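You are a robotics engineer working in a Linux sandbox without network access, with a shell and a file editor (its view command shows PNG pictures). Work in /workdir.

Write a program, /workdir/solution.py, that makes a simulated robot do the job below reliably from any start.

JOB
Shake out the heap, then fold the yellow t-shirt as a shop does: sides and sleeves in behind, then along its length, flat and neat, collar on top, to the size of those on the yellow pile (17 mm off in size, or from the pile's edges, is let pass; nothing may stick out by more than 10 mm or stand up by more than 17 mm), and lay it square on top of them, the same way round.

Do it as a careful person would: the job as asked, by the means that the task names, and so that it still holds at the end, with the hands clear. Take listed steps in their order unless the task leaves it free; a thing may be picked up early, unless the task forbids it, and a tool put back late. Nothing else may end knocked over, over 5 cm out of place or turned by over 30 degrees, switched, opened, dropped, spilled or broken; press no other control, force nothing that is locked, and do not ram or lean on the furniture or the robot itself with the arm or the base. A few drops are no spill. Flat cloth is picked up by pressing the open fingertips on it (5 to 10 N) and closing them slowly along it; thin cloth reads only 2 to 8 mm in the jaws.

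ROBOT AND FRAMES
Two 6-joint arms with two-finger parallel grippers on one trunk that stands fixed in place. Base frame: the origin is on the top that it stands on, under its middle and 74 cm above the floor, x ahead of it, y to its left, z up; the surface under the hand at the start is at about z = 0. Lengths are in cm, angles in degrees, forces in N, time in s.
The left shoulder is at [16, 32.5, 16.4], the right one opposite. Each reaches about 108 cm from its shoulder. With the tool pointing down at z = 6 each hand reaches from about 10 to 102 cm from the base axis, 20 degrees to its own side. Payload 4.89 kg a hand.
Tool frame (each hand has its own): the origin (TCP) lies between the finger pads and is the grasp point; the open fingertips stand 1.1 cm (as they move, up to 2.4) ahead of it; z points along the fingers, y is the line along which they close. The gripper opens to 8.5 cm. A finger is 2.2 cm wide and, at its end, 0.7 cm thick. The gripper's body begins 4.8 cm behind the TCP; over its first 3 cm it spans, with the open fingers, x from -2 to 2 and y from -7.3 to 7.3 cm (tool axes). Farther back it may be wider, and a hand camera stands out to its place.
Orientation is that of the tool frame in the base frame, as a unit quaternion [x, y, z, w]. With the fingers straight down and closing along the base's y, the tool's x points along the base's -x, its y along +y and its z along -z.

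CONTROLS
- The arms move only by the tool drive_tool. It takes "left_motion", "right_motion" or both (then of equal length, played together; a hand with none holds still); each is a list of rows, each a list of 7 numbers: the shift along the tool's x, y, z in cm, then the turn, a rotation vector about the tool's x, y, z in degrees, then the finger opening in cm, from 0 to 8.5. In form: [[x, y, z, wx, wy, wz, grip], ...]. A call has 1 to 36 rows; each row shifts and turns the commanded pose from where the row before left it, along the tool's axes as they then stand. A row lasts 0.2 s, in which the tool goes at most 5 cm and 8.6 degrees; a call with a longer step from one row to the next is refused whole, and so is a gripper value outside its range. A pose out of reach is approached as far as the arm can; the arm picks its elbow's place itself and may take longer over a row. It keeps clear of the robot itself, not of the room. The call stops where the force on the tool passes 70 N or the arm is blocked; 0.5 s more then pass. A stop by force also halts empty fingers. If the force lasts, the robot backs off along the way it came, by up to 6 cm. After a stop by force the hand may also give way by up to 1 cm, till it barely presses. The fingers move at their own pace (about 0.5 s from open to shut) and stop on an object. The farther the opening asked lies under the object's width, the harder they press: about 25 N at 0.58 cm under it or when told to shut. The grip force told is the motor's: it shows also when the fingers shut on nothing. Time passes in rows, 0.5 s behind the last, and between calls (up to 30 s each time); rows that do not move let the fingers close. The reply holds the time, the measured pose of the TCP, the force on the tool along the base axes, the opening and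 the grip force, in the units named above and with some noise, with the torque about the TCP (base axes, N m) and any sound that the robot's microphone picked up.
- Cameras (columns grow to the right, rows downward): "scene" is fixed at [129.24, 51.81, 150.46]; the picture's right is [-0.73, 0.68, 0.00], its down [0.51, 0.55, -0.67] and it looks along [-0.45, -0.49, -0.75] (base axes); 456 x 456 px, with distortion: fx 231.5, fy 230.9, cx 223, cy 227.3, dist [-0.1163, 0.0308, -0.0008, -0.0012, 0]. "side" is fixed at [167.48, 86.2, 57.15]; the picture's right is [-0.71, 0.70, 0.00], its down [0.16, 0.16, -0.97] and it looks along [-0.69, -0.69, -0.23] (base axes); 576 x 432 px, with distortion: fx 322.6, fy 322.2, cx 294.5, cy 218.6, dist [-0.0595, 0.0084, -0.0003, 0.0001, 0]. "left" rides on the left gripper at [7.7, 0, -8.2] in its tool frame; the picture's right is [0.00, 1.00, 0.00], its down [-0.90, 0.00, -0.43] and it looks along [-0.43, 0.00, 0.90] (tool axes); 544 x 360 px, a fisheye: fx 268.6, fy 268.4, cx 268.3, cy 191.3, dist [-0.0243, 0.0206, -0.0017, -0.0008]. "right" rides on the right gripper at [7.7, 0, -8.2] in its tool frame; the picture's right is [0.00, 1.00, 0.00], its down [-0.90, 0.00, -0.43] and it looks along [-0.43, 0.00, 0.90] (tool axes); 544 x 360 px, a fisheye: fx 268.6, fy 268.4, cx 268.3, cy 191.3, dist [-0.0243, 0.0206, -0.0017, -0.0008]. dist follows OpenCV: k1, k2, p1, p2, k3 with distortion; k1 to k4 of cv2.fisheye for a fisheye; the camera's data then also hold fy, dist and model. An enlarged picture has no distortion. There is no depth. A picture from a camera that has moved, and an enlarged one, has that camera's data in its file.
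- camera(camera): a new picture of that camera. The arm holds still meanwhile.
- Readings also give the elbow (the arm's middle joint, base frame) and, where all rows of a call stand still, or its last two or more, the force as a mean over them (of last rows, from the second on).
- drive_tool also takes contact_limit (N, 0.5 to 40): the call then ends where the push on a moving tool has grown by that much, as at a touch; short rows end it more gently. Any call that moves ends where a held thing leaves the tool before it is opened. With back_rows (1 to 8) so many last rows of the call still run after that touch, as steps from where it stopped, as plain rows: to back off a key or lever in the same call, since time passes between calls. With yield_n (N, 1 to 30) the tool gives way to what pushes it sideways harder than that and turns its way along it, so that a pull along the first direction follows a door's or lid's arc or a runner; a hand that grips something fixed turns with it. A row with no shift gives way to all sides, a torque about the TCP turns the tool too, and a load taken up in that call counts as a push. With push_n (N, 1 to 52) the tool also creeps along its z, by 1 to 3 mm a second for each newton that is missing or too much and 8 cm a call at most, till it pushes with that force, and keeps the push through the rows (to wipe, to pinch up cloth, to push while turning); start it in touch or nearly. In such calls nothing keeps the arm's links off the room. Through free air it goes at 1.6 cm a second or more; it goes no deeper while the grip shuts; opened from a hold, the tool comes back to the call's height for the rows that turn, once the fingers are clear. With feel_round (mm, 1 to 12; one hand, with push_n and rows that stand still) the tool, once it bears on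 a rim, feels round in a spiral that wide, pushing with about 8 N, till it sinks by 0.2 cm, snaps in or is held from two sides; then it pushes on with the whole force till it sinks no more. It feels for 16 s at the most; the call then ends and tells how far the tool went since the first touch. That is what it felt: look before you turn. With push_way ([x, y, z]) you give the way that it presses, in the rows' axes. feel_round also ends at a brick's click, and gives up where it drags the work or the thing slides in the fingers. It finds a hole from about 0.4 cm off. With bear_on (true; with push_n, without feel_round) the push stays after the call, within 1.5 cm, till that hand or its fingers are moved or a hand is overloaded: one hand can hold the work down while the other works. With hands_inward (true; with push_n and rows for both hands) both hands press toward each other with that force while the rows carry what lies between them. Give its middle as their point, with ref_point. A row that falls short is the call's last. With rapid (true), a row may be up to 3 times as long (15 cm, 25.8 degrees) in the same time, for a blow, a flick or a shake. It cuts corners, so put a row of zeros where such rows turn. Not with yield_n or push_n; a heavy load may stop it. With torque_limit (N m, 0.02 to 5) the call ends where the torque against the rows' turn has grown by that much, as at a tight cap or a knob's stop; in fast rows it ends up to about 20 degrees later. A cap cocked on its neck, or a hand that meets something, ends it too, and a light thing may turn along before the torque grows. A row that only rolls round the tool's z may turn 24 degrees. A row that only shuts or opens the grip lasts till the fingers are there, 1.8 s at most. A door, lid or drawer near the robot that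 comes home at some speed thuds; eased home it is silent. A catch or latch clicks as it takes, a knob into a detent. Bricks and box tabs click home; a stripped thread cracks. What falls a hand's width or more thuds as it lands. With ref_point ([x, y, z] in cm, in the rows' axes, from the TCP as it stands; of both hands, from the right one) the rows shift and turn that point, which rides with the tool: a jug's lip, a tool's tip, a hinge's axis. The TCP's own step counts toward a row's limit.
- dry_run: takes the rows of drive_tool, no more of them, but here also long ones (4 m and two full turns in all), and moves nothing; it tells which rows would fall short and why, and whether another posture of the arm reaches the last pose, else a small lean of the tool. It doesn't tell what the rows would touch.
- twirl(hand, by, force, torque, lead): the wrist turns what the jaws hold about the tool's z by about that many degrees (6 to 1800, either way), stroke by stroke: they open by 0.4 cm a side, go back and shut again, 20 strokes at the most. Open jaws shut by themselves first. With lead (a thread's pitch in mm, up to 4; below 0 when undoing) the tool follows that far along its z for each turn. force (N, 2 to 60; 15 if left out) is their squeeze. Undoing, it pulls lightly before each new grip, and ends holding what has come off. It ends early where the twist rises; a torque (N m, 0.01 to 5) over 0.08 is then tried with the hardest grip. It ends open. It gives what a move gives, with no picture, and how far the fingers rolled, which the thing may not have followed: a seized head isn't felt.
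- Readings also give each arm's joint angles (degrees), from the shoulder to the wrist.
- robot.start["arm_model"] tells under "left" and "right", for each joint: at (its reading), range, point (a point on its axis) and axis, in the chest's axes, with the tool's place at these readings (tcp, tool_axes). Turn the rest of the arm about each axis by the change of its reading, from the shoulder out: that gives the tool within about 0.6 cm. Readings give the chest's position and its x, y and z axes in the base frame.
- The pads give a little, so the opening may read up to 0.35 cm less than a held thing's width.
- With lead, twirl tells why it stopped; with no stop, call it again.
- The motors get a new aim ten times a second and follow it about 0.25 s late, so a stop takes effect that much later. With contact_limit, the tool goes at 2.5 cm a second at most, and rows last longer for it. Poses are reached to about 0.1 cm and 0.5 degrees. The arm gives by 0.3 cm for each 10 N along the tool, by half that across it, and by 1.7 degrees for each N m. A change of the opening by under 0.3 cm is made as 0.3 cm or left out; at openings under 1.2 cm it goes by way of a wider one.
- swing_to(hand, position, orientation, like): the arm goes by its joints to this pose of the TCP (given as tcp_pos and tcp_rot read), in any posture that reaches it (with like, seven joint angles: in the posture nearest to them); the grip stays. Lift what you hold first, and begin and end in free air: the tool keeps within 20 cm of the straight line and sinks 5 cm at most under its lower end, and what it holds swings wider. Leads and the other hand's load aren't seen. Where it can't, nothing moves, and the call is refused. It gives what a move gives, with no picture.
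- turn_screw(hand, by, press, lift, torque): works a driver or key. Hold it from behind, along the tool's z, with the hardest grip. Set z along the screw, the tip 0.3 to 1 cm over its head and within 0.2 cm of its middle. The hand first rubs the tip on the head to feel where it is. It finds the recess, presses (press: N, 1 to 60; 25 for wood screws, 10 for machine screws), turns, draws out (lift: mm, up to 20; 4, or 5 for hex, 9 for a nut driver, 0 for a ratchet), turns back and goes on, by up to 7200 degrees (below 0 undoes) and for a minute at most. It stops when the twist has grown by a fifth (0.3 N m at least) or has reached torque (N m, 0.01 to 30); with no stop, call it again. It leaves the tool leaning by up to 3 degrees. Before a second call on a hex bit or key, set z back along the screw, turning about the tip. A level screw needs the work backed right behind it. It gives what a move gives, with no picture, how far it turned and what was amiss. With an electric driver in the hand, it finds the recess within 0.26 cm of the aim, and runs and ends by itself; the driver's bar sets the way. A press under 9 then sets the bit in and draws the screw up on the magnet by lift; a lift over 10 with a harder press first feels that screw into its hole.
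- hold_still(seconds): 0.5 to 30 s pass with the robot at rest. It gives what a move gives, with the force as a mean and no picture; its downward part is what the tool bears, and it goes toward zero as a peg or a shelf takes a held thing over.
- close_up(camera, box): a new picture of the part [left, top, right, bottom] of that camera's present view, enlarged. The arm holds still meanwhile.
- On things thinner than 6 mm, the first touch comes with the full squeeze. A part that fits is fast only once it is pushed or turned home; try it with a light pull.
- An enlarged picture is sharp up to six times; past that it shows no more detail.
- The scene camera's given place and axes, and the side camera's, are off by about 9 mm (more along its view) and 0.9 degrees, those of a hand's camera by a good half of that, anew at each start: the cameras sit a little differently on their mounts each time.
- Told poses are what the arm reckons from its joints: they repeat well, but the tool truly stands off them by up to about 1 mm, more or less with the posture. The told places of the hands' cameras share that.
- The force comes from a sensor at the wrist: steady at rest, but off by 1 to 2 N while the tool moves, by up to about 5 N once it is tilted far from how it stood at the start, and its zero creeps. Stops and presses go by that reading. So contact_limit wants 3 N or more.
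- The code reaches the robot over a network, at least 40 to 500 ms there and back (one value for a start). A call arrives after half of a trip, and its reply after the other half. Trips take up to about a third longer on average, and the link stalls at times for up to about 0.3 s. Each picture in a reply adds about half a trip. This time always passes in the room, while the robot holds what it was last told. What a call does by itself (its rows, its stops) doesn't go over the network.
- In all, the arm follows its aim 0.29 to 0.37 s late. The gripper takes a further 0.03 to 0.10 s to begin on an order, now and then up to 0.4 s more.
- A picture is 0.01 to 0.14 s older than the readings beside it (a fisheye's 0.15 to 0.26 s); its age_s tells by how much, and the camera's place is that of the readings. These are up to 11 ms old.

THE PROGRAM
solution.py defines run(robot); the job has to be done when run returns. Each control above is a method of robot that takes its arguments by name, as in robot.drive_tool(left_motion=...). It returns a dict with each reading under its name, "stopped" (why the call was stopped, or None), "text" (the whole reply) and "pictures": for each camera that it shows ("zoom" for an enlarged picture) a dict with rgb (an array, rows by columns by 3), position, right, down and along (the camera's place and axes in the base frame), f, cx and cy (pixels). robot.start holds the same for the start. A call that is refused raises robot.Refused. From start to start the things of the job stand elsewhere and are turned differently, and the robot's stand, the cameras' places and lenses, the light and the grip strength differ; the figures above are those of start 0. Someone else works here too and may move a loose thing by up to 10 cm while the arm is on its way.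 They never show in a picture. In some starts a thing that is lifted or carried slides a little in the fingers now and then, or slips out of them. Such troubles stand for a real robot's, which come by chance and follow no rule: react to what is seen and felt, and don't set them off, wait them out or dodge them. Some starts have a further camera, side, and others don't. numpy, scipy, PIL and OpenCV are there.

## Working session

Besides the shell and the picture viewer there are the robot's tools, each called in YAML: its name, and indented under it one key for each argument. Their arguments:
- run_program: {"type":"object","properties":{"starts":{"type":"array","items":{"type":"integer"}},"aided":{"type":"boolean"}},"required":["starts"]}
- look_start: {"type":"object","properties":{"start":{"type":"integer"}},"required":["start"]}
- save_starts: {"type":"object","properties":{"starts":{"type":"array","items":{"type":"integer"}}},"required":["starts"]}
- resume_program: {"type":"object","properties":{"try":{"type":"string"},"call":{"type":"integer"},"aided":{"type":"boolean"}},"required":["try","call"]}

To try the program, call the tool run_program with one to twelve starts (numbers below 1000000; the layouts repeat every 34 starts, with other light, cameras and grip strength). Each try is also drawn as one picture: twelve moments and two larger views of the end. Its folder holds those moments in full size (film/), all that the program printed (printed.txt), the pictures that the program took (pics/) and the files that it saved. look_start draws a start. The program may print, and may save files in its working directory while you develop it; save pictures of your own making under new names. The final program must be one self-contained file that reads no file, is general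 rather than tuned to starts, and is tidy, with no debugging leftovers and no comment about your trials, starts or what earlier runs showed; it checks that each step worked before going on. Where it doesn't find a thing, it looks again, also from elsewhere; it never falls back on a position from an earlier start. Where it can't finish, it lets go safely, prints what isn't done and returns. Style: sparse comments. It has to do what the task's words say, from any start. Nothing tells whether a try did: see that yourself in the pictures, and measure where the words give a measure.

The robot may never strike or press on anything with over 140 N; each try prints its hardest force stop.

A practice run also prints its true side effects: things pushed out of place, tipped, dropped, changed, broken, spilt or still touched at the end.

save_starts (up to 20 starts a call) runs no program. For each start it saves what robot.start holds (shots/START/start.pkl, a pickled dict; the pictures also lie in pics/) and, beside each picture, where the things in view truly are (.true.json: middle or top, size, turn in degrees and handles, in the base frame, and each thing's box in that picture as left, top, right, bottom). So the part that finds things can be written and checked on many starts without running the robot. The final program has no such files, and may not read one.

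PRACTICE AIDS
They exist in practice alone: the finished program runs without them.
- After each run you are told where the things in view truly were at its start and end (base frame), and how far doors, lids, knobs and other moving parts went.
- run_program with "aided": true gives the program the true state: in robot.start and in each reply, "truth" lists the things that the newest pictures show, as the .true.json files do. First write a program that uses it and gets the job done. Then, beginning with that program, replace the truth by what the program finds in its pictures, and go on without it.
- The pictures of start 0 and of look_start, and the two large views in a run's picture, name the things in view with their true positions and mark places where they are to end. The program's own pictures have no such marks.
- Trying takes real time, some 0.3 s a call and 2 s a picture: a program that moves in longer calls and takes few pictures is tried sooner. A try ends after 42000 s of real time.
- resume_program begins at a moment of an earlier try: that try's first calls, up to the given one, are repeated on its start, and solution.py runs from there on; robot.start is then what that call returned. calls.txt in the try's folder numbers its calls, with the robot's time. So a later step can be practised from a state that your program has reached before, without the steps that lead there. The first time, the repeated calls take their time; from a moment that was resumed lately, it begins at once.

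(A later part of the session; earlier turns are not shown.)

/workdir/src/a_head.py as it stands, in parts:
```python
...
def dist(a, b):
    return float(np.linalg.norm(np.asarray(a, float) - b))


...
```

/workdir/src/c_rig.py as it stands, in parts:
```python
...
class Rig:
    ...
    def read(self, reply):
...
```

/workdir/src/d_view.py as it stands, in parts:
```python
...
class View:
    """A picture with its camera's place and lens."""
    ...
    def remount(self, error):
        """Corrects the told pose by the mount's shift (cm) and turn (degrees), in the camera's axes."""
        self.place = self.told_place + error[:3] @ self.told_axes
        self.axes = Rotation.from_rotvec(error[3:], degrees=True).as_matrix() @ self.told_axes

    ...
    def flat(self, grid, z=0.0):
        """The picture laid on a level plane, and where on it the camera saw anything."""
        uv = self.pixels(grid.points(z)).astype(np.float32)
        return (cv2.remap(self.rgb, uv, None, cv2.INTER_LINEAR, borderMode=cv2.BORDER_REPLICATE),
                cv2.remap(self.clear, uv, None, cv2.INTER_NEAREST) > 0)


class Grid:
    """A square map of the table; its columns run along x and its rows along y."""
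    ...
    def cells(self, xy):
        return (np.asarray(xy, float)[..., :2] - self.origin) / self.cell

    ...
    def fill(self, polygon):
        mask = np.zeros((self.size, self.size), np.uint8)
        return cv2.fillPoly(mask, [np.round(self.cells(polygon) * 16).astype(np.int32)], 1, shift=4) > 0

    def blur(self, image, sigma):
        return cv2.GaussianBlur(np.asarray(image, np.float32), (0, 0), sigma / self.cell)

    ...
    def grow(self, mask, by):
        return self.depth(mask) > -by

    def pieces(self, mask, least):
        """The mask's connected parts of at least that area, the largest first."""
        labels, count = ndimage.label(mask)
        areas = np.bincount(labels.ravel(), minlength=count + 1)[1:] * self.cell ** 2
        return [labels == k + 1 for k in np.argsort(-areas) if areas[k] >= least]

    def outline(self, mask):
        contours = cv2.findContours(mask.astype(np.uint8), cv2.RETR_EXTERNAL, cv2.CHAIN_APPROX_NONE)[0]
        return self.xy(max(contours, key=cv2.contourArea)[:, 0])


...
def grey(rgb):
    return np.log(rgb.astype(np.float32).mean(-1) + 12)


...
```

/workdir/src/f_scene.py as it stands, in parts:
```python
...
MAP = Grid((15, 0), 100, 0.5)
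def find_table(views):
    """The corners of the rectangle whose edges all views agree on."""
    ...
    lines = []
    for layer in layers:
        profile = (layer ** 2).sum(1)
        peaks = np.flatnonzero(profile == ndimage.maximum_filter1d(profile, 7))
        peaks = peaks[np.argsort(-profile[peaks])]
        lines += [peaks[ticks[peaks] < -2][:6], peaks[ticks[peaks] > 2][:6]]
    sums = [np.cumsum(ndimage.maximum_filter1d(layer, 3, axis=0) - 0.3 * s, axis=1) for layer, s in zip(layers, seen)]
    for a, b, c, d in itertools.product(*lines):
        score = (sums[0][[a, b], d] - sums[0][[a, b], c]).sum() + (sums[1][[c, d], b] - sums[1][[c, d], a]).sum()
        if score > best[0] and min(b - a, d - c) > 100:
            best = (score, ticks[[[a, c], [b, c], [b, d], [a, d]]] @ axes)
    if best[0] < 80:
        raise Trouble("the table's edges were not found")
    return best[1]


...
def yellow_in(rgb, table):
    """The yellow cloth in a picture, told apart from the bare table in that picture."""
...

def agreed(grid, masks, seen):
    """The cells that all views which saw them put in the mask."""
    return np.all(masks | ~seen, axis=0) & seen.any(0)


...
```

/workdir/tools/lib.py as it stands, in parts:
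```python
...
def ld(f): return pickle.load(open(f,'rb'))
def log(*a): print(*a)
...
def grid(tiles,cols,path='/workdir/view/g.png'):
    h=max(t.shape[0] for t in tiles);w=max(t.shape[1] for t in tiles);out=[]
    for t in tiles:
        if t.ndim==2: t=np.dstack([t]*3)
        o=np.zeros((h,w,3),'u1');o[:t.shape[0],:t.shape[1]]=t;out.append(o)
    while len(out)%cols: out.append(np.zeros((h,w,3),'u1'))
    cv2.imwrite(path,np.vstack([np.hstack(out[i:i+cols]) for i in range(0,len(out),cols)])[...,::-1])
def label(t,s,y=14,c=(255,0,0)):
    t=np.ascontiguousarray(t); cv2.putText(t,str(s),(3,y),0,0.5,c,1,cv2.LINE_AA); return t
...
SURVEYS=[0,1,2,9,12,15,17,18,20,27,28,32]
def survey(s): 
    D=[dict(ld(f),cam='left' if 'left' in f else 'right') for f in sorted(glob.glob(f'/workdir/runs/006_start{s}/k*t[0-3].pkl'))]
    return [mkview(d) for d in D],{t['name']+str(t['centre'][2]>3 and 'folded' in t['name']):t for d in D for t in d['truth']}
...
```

View /workdir/view/g.png

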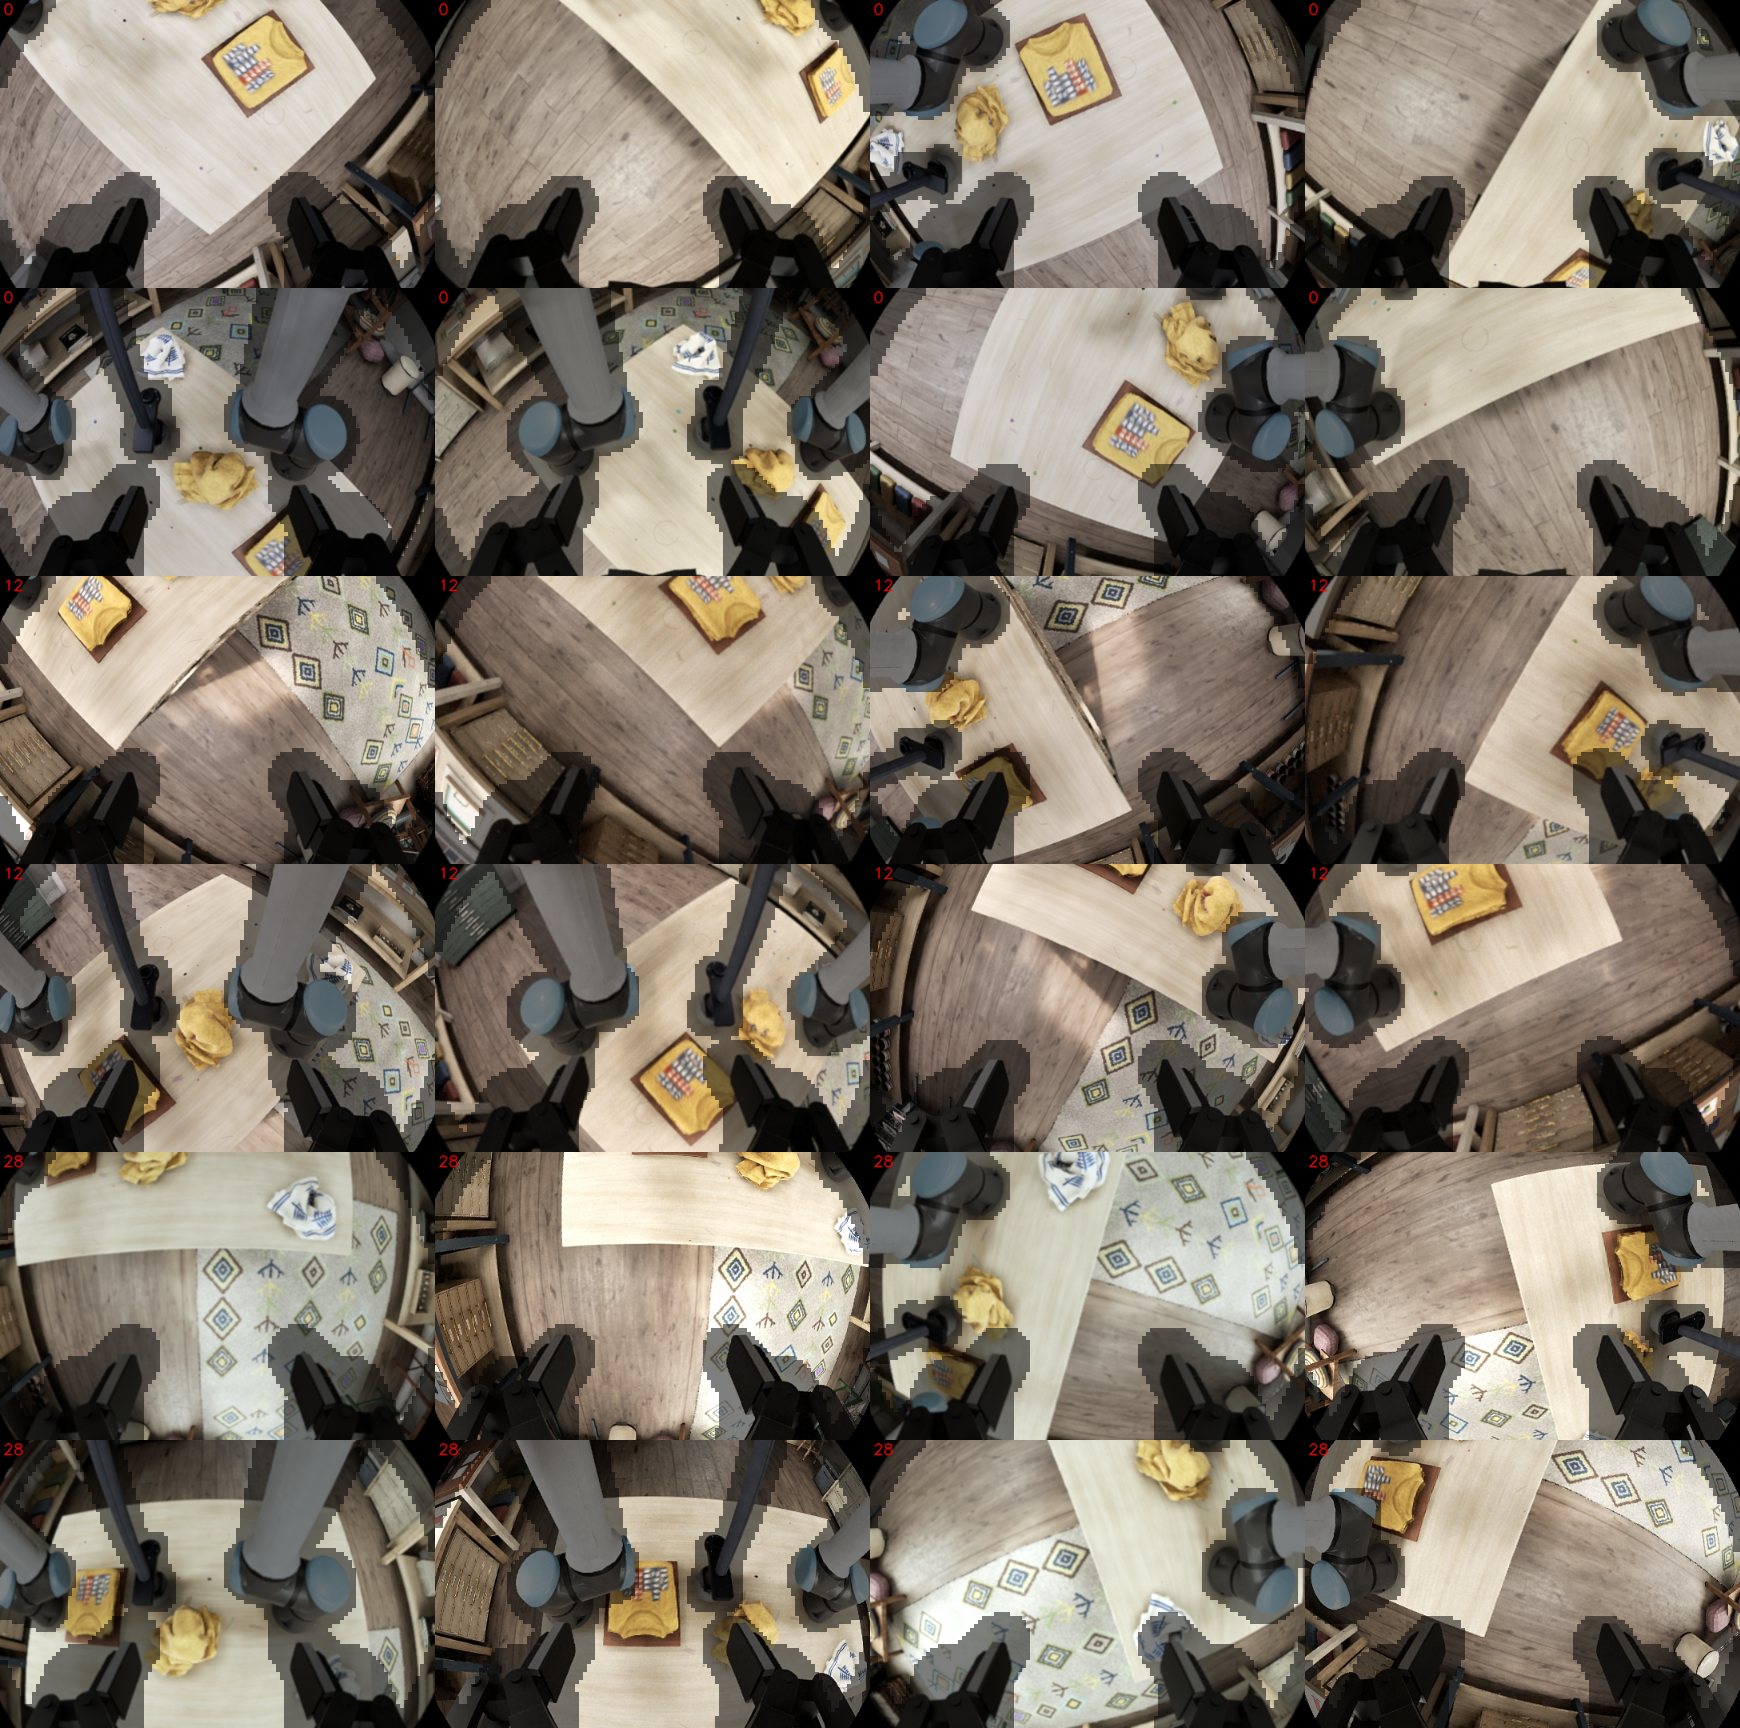

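```bash
cd /workdir && python3 - <<'E'
s=open('src/f_scene.py').read()
i=s.index('def agreed(')
s=s[:i]+'''def votes(masks, seen):
    """For each cell, the share of the views seeing it that put it in the mask."""
    return np.sum(np.array(masks) & seen, axis=0) / np.maximum(np.sum(seen, axis=0), 1)


def hull(points):
    return cv2.convexHull(np.asarray(points, np.float32))[:, 0].astype(float)


def find_things(views, table):
    """The footprints of the yellow things and of all others."""
    yellow, busy, seen = [], [], []
    for view in views:
        rgb, clear = view.flat(MAP, 2.0)
        clear &= MAP.grow(table, -2)
        yellow.append(ndimage.binary_fill_holes(MAP.grow(MAP.grow(yellow_in(rgb, clear), 1.5), -1.5)))
        sharp = np.hypot(*np.gradient(grey(rgb))) > 0.06
        busy.append(MAP.blur(sharp & clear, 2.0) > 0.12 * MAP.blur(clear, 2.0))
        seen.append(clear)
    yellow = [MAP.fill(hull(MAP.outline(piece))) for piece in MAP.pieces(MAP.grow(MAP.grow(votes(yellow, seen) > 0.6, -1), 1), 60)]
    busy = votes(busy, seen) > 0.8
    for piece in yellow:
        busy &= ~MAP.grow(piece, 6)
    others = MAP.pieces(MAP.grow(MAP.grow(MAP.grow(busy, 2), -5), 3), 50)
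    return yellow, [MAP.fill(hull(MAP.outline(piece))) for piece in others]
'''
s=s.replace('''        score = (sums[0][[a, b], d] - sums[0][[a, b], c]).sum() + (sums[1][[c, d], b] - sums[1][[c, d], a]).sum()
''','''        score = (sums[0][[a, b], d] - sums[0][[a, b], c]).sum() + (sums[1][[c, d], b] - sums[1][[c, d], a]).sum()
        score -= 0.3 * (b - a + d - c)
''').replace("best[0] < 80","best[0] < 0")
s=s.replace('''    if best[0] < 0:''','''    log("table", best[0], best[1].round().tolist())  # dev
    if best[0] < 0:''')
open('src/f_scene.py','w').write(s)
E
cat > /tmp/t.py <<'E'
exec(open('/workdir/tools/lib.py').read())
E=ld('/tmp/E.pkl');TB={};TH={}
tiles=[]
for s in SURVEYS:
    V,T=survey(s)
    for v in V: v.remount(E[s][v.hand])
    tb=find_table(V); TB[s]=tb
    Y,O=find_things(V,MAP.fill(tb)); TH[s]=(Y,O)
    F=[v.flat(MAP) for v in V]; A=np.array([np.where(c[...,None],r,np.nan) for r,c in F])
    im=np.nan_to_num(np.nanmedian(A,0)).astype('u1')
    cv2.polylines(im,[MAP.cells(tb).astype('i4')],True,(255,0,0))
    for L,c in((Y,(0,160,0)),(O,(255,0,255))):
        for m in L: cv2.polylines(im,[MAP.cells(MAP.outline(m)).astype('i4')],True,c)
    tiles.append(label(im[::-1],'%d %.0f x %.0f'%(s,dist(tb[0],tb[1]),dist(tb[1],tb[2]))))
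pickle.dump(TB,open('/tmp/TB.pkl','wb'));pickle.dump(TH,open('/tmp/TH.pkl','wb'))
grid(tiles,4)
E
python3 /tmp/t.py 2>&1 | grep -v -i warn
```

```text
  im=np.nan_to_num(np.nanmedian(A,0)).astype('u1')
table 235.72764003637133 [[5.0, -61.0], [90.0, 24.0], [34.0, 81.0], [-51.0, -5.0]]
table 222.56341126051996 [[5.0, -60.0], [90.0, 24.0], [34.0, 81.0], [-51.0, -4.0]]
table 227.07301973029973 [[-17.0, -70.0], [63.0, -70.0], [64.0, 48.0], [-16.0, 48.0]]
table 199.0968146800995 [[-6.0, -72.0], [74.0, -72.0], [74.0, 48.0], [-6.0, 48.0]]
table 214.84884404558147 [[10.0, -62.0], [67.0, -5.0], [-18.0, 80.0], [-75.0, 23.0]]
table 220.9333818070843 [[10.0, -62.0], [66.0, -5.0], [-18.0, 80.0], [-75.0, 23.0]]
table 186.0802815027535 [[-6.0, -72.0], [74.0, -72.0], [74.0, 48.0], [-6.0, 48.0]]
table 180.00863849910138 [[6.0, -60.0], [91.0, 25.0], [34.0, 81.0], [-51.0, -4.0]]
table 136.33929978369002 [[3.0, -55.0], [60.0, 1.0], [-24.0, 86.0], [-81.0, 30.0]]
table 187.34617291259354 [[6.0, -60.0], [91.0, 25.0], [34.0, 81.0], [-51.0, -4.0]]
table 235.40455493330956 [[-36.0, -51.0], [44.0, -51.0], [44.0, 69.0], [-36.0, 69.0]]
table 194.05704671144485 [[-36.0, -52.0], [44.0, -52.0], [44.0, 68.0], [-36.0, 68.0]]
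```

View /workdir/view/g.png

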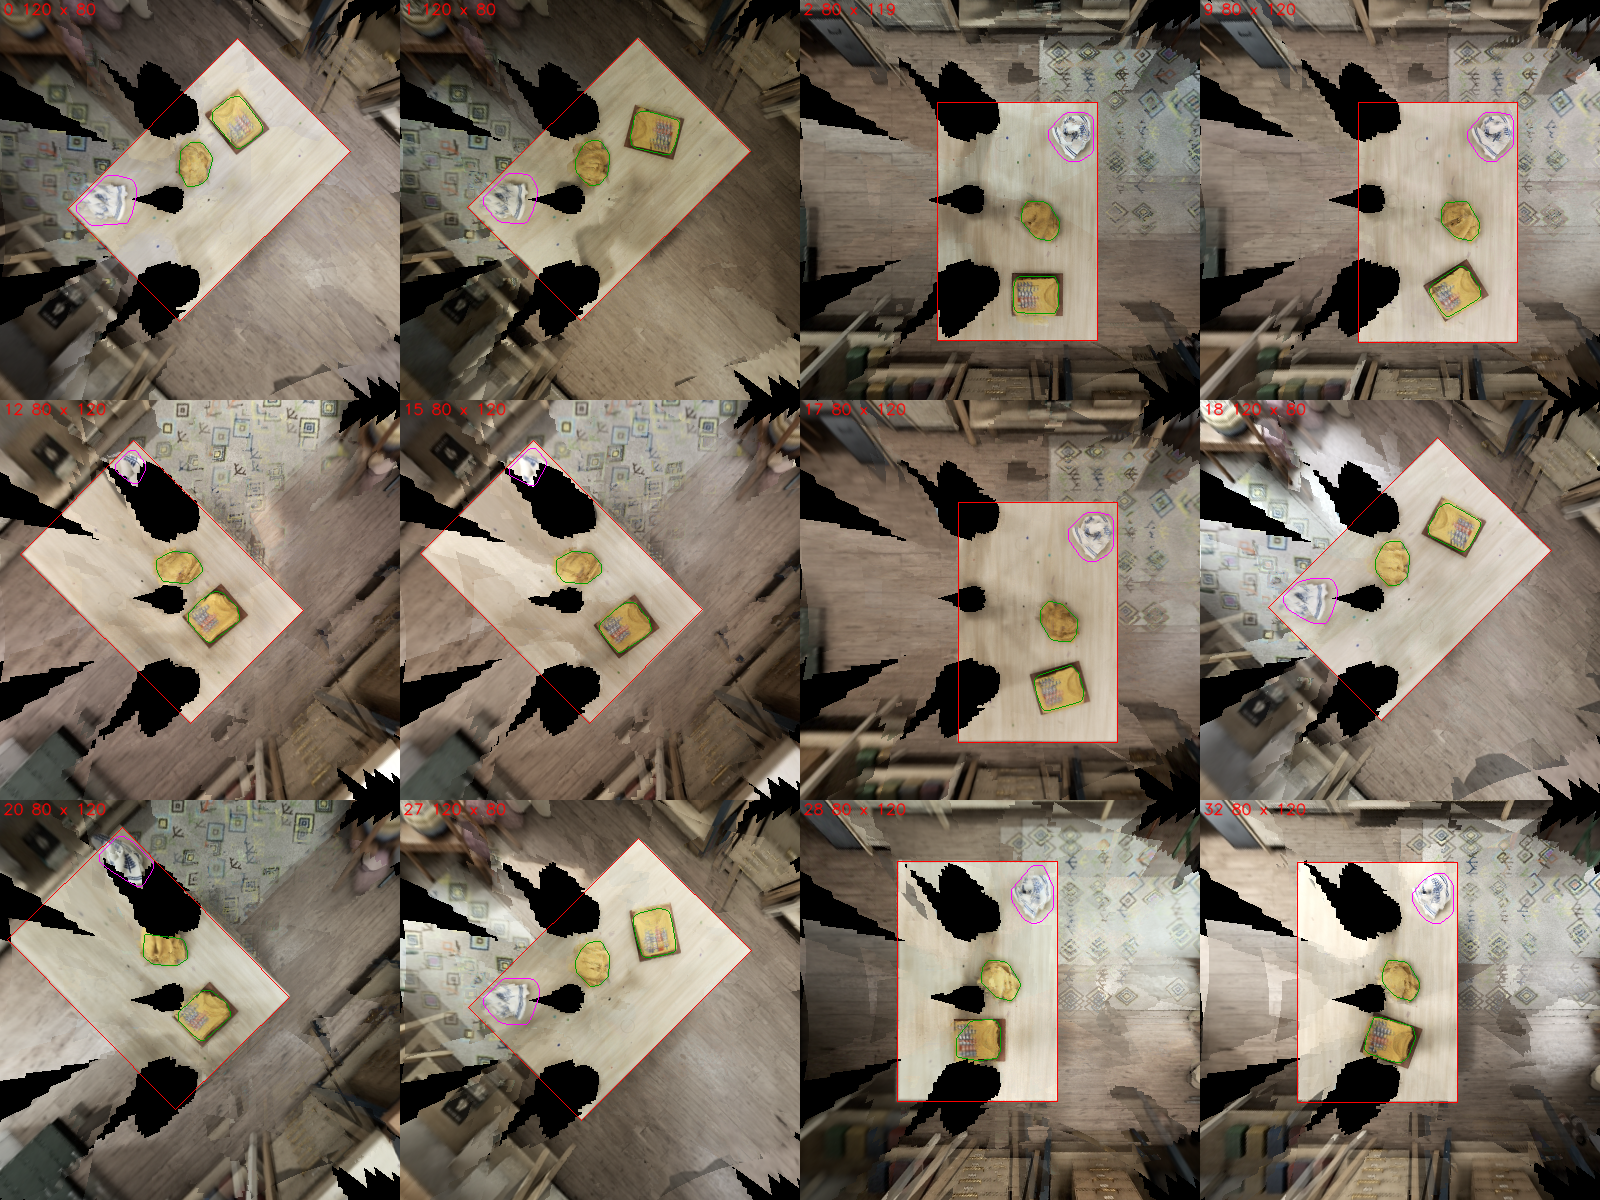

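```bash
cd /workdir && python3 - <<'E'
import pickle,numpy as np
s=pickle.load(open('shots/2/start.pkl','rb'))
print(s['arm_model']['left']['range']); print([k for k in s]); print({k:v for k,v in s['pictures']['left'].items() if k!='rgb'})
d=pickle.load(open('runs/007_start2/k007_lay2.pkl','rb')); print({k:v for k,v in d['pic'].items() if k!='rgb'},d['pic']['rgb'].shape,d['state'])
d=pickle.load(open('runs/007_start2/k006_lay2_wide.pkl','rb')); print({k:v for k,v in d['pic'].items() if k!='rgb'})
E
cat runs/007_start2/calls.txt | cut -c1-200 | head -30; cat runs/007_start2/printed.txt | head -20
cat > /tmp/t.py <<'E'
exec(open('/workdir/tools/lib.py').read())
tiles=[]
for s in (2,9,11,14,16,17,19,21,25,29):
  for f in sorted(glob.glob(f'/workdir/runs/007_start{s}/k*_lay[12].pkl')):
    d=ld(f); v=View(d['pic']); g=Grid((42,-6),32,0.2); im,ok=v.flat(g,0.3)
    t=[t for t in d['truth'] if t['name']=='yellow t-shirt'][0]
    for p,c in zip(t['own_corners']+[t['neck']],[(255,0,0)]*2+[(0,0,255)]*2+[(0,200,0)]): cv2.circle(im,tuple(int(x) for x in g.cells(p)),3,c,-1)
    tiles.append(label(im[::-1],'%d %s %.2f'%(s,f[-8:-4],t['lies_open'])))
grid(tiles,5)
E
python3 /tmp/t.py
```

```text
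[[-170.0, 170.0], [-95.0, 112.0], [0.0, 0.0], [2.0, 164.0], [-66.0, 273.0], [-170.0, 170.0], [-175.0, 175.0]]
['stopped', 'text', 'clock', 'left_tcp_pos', 'left_tcp_rot', 'left_wrist_force', 'left_torque', 'left_width', 'left_finger_force', 'left_joint angles', 'left_elbow', 'right_tcp_pos', 'right_tcp_rot', 'right_wrist_force', 'right_torque', 'right_width', 'right_finger_force', 'right_joint angles', 'right_elbow', 'chest position', 'chest axes', 'pictures', 'arm_model']
{'position': array([48.39,  2.58, 38.43]), 'right': array([ 3.e-04,  1.e+00, -6.e-04]), 'down': array([0.9022, 0.    , 0.4314]), 'along': array([ 4.314e-01, -7.000e-04, -9.022e-01]), 'f': 268.6, 'cx': 268.3, 'cy': 191.3, 'fy': 268.4, 'dist': array([-0.0243,  0.0206, -0.0017, -0.0008]), 'model': 'fisheye', 'age_s': 0.198}
{'position': array([39.42, -6.08, 59.23]), 'right': array([ 5.2e-03,  1.0e+00, -1.0e-04]), 'down': array([ 0.9623, -0.005 ,  0.2722]), 'along': array([ 0.2721, -0.0014, -0.9623]), 'f': 428.2, 'cx': 271.3, 'cy': 428.4, 'age_s': 0.201} (544, 544, 3) [[ 4.55600000e+01 -6.16000000e+00  4.99600000e+01 -2.30103223e-01
   9.64149337e+00 -1.93604285e-02  8.50000000e+00]
 [ 4.50700000e+01 -4.19800000e+01  3.50800000e+01  6.02572005e+01
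  -2.14122233e-01  1.40685983e-01  8.50000000e+00]]
{'position': array([39.41, -6.08, 59.24]), 'right': array([0.0049, 1.    , 0.    ]), 'down': array([ 0.9622, -0.0047,  0.2724]), 'along': array([ 0.2723, -0.0013, -0.9622]), 'f': 268.6, 'cx': 268.3, 'cy': 191.3, 'fy': 268.4, 'dist': array([-0.0243,  0.0206, -0.0017, -0.0008]), 'model': 'fisheye', 'age_s': 0.202}
1 4.2 s drive_tool
2 5.7 s drive_tool
3 8.9 s drive_tool
4 12.1 s drive_tool
5 17.0 s drive_tool
6 19.3 s drive_tool
7 19.7 s close_up
8 20.2 s camera
9 26.4 s drive_tool
10 28.1 s drive_tool
11 32.0 s drive_tool
12 32.4 s camera
13 32.8 s close_up
14 36.3 s drive_tool
15 40.8 s drive_tool
16 44.0 s drive_tool
17 46.4 s drive_tool
18 46.7 s close_up
19 48.2 s drive_tool
20 51.4 s drive_tool
21 53.1 s drive_tool
22 57.0 s drive_tool
23 57.4 s camera
24 57.9 s close_up
```

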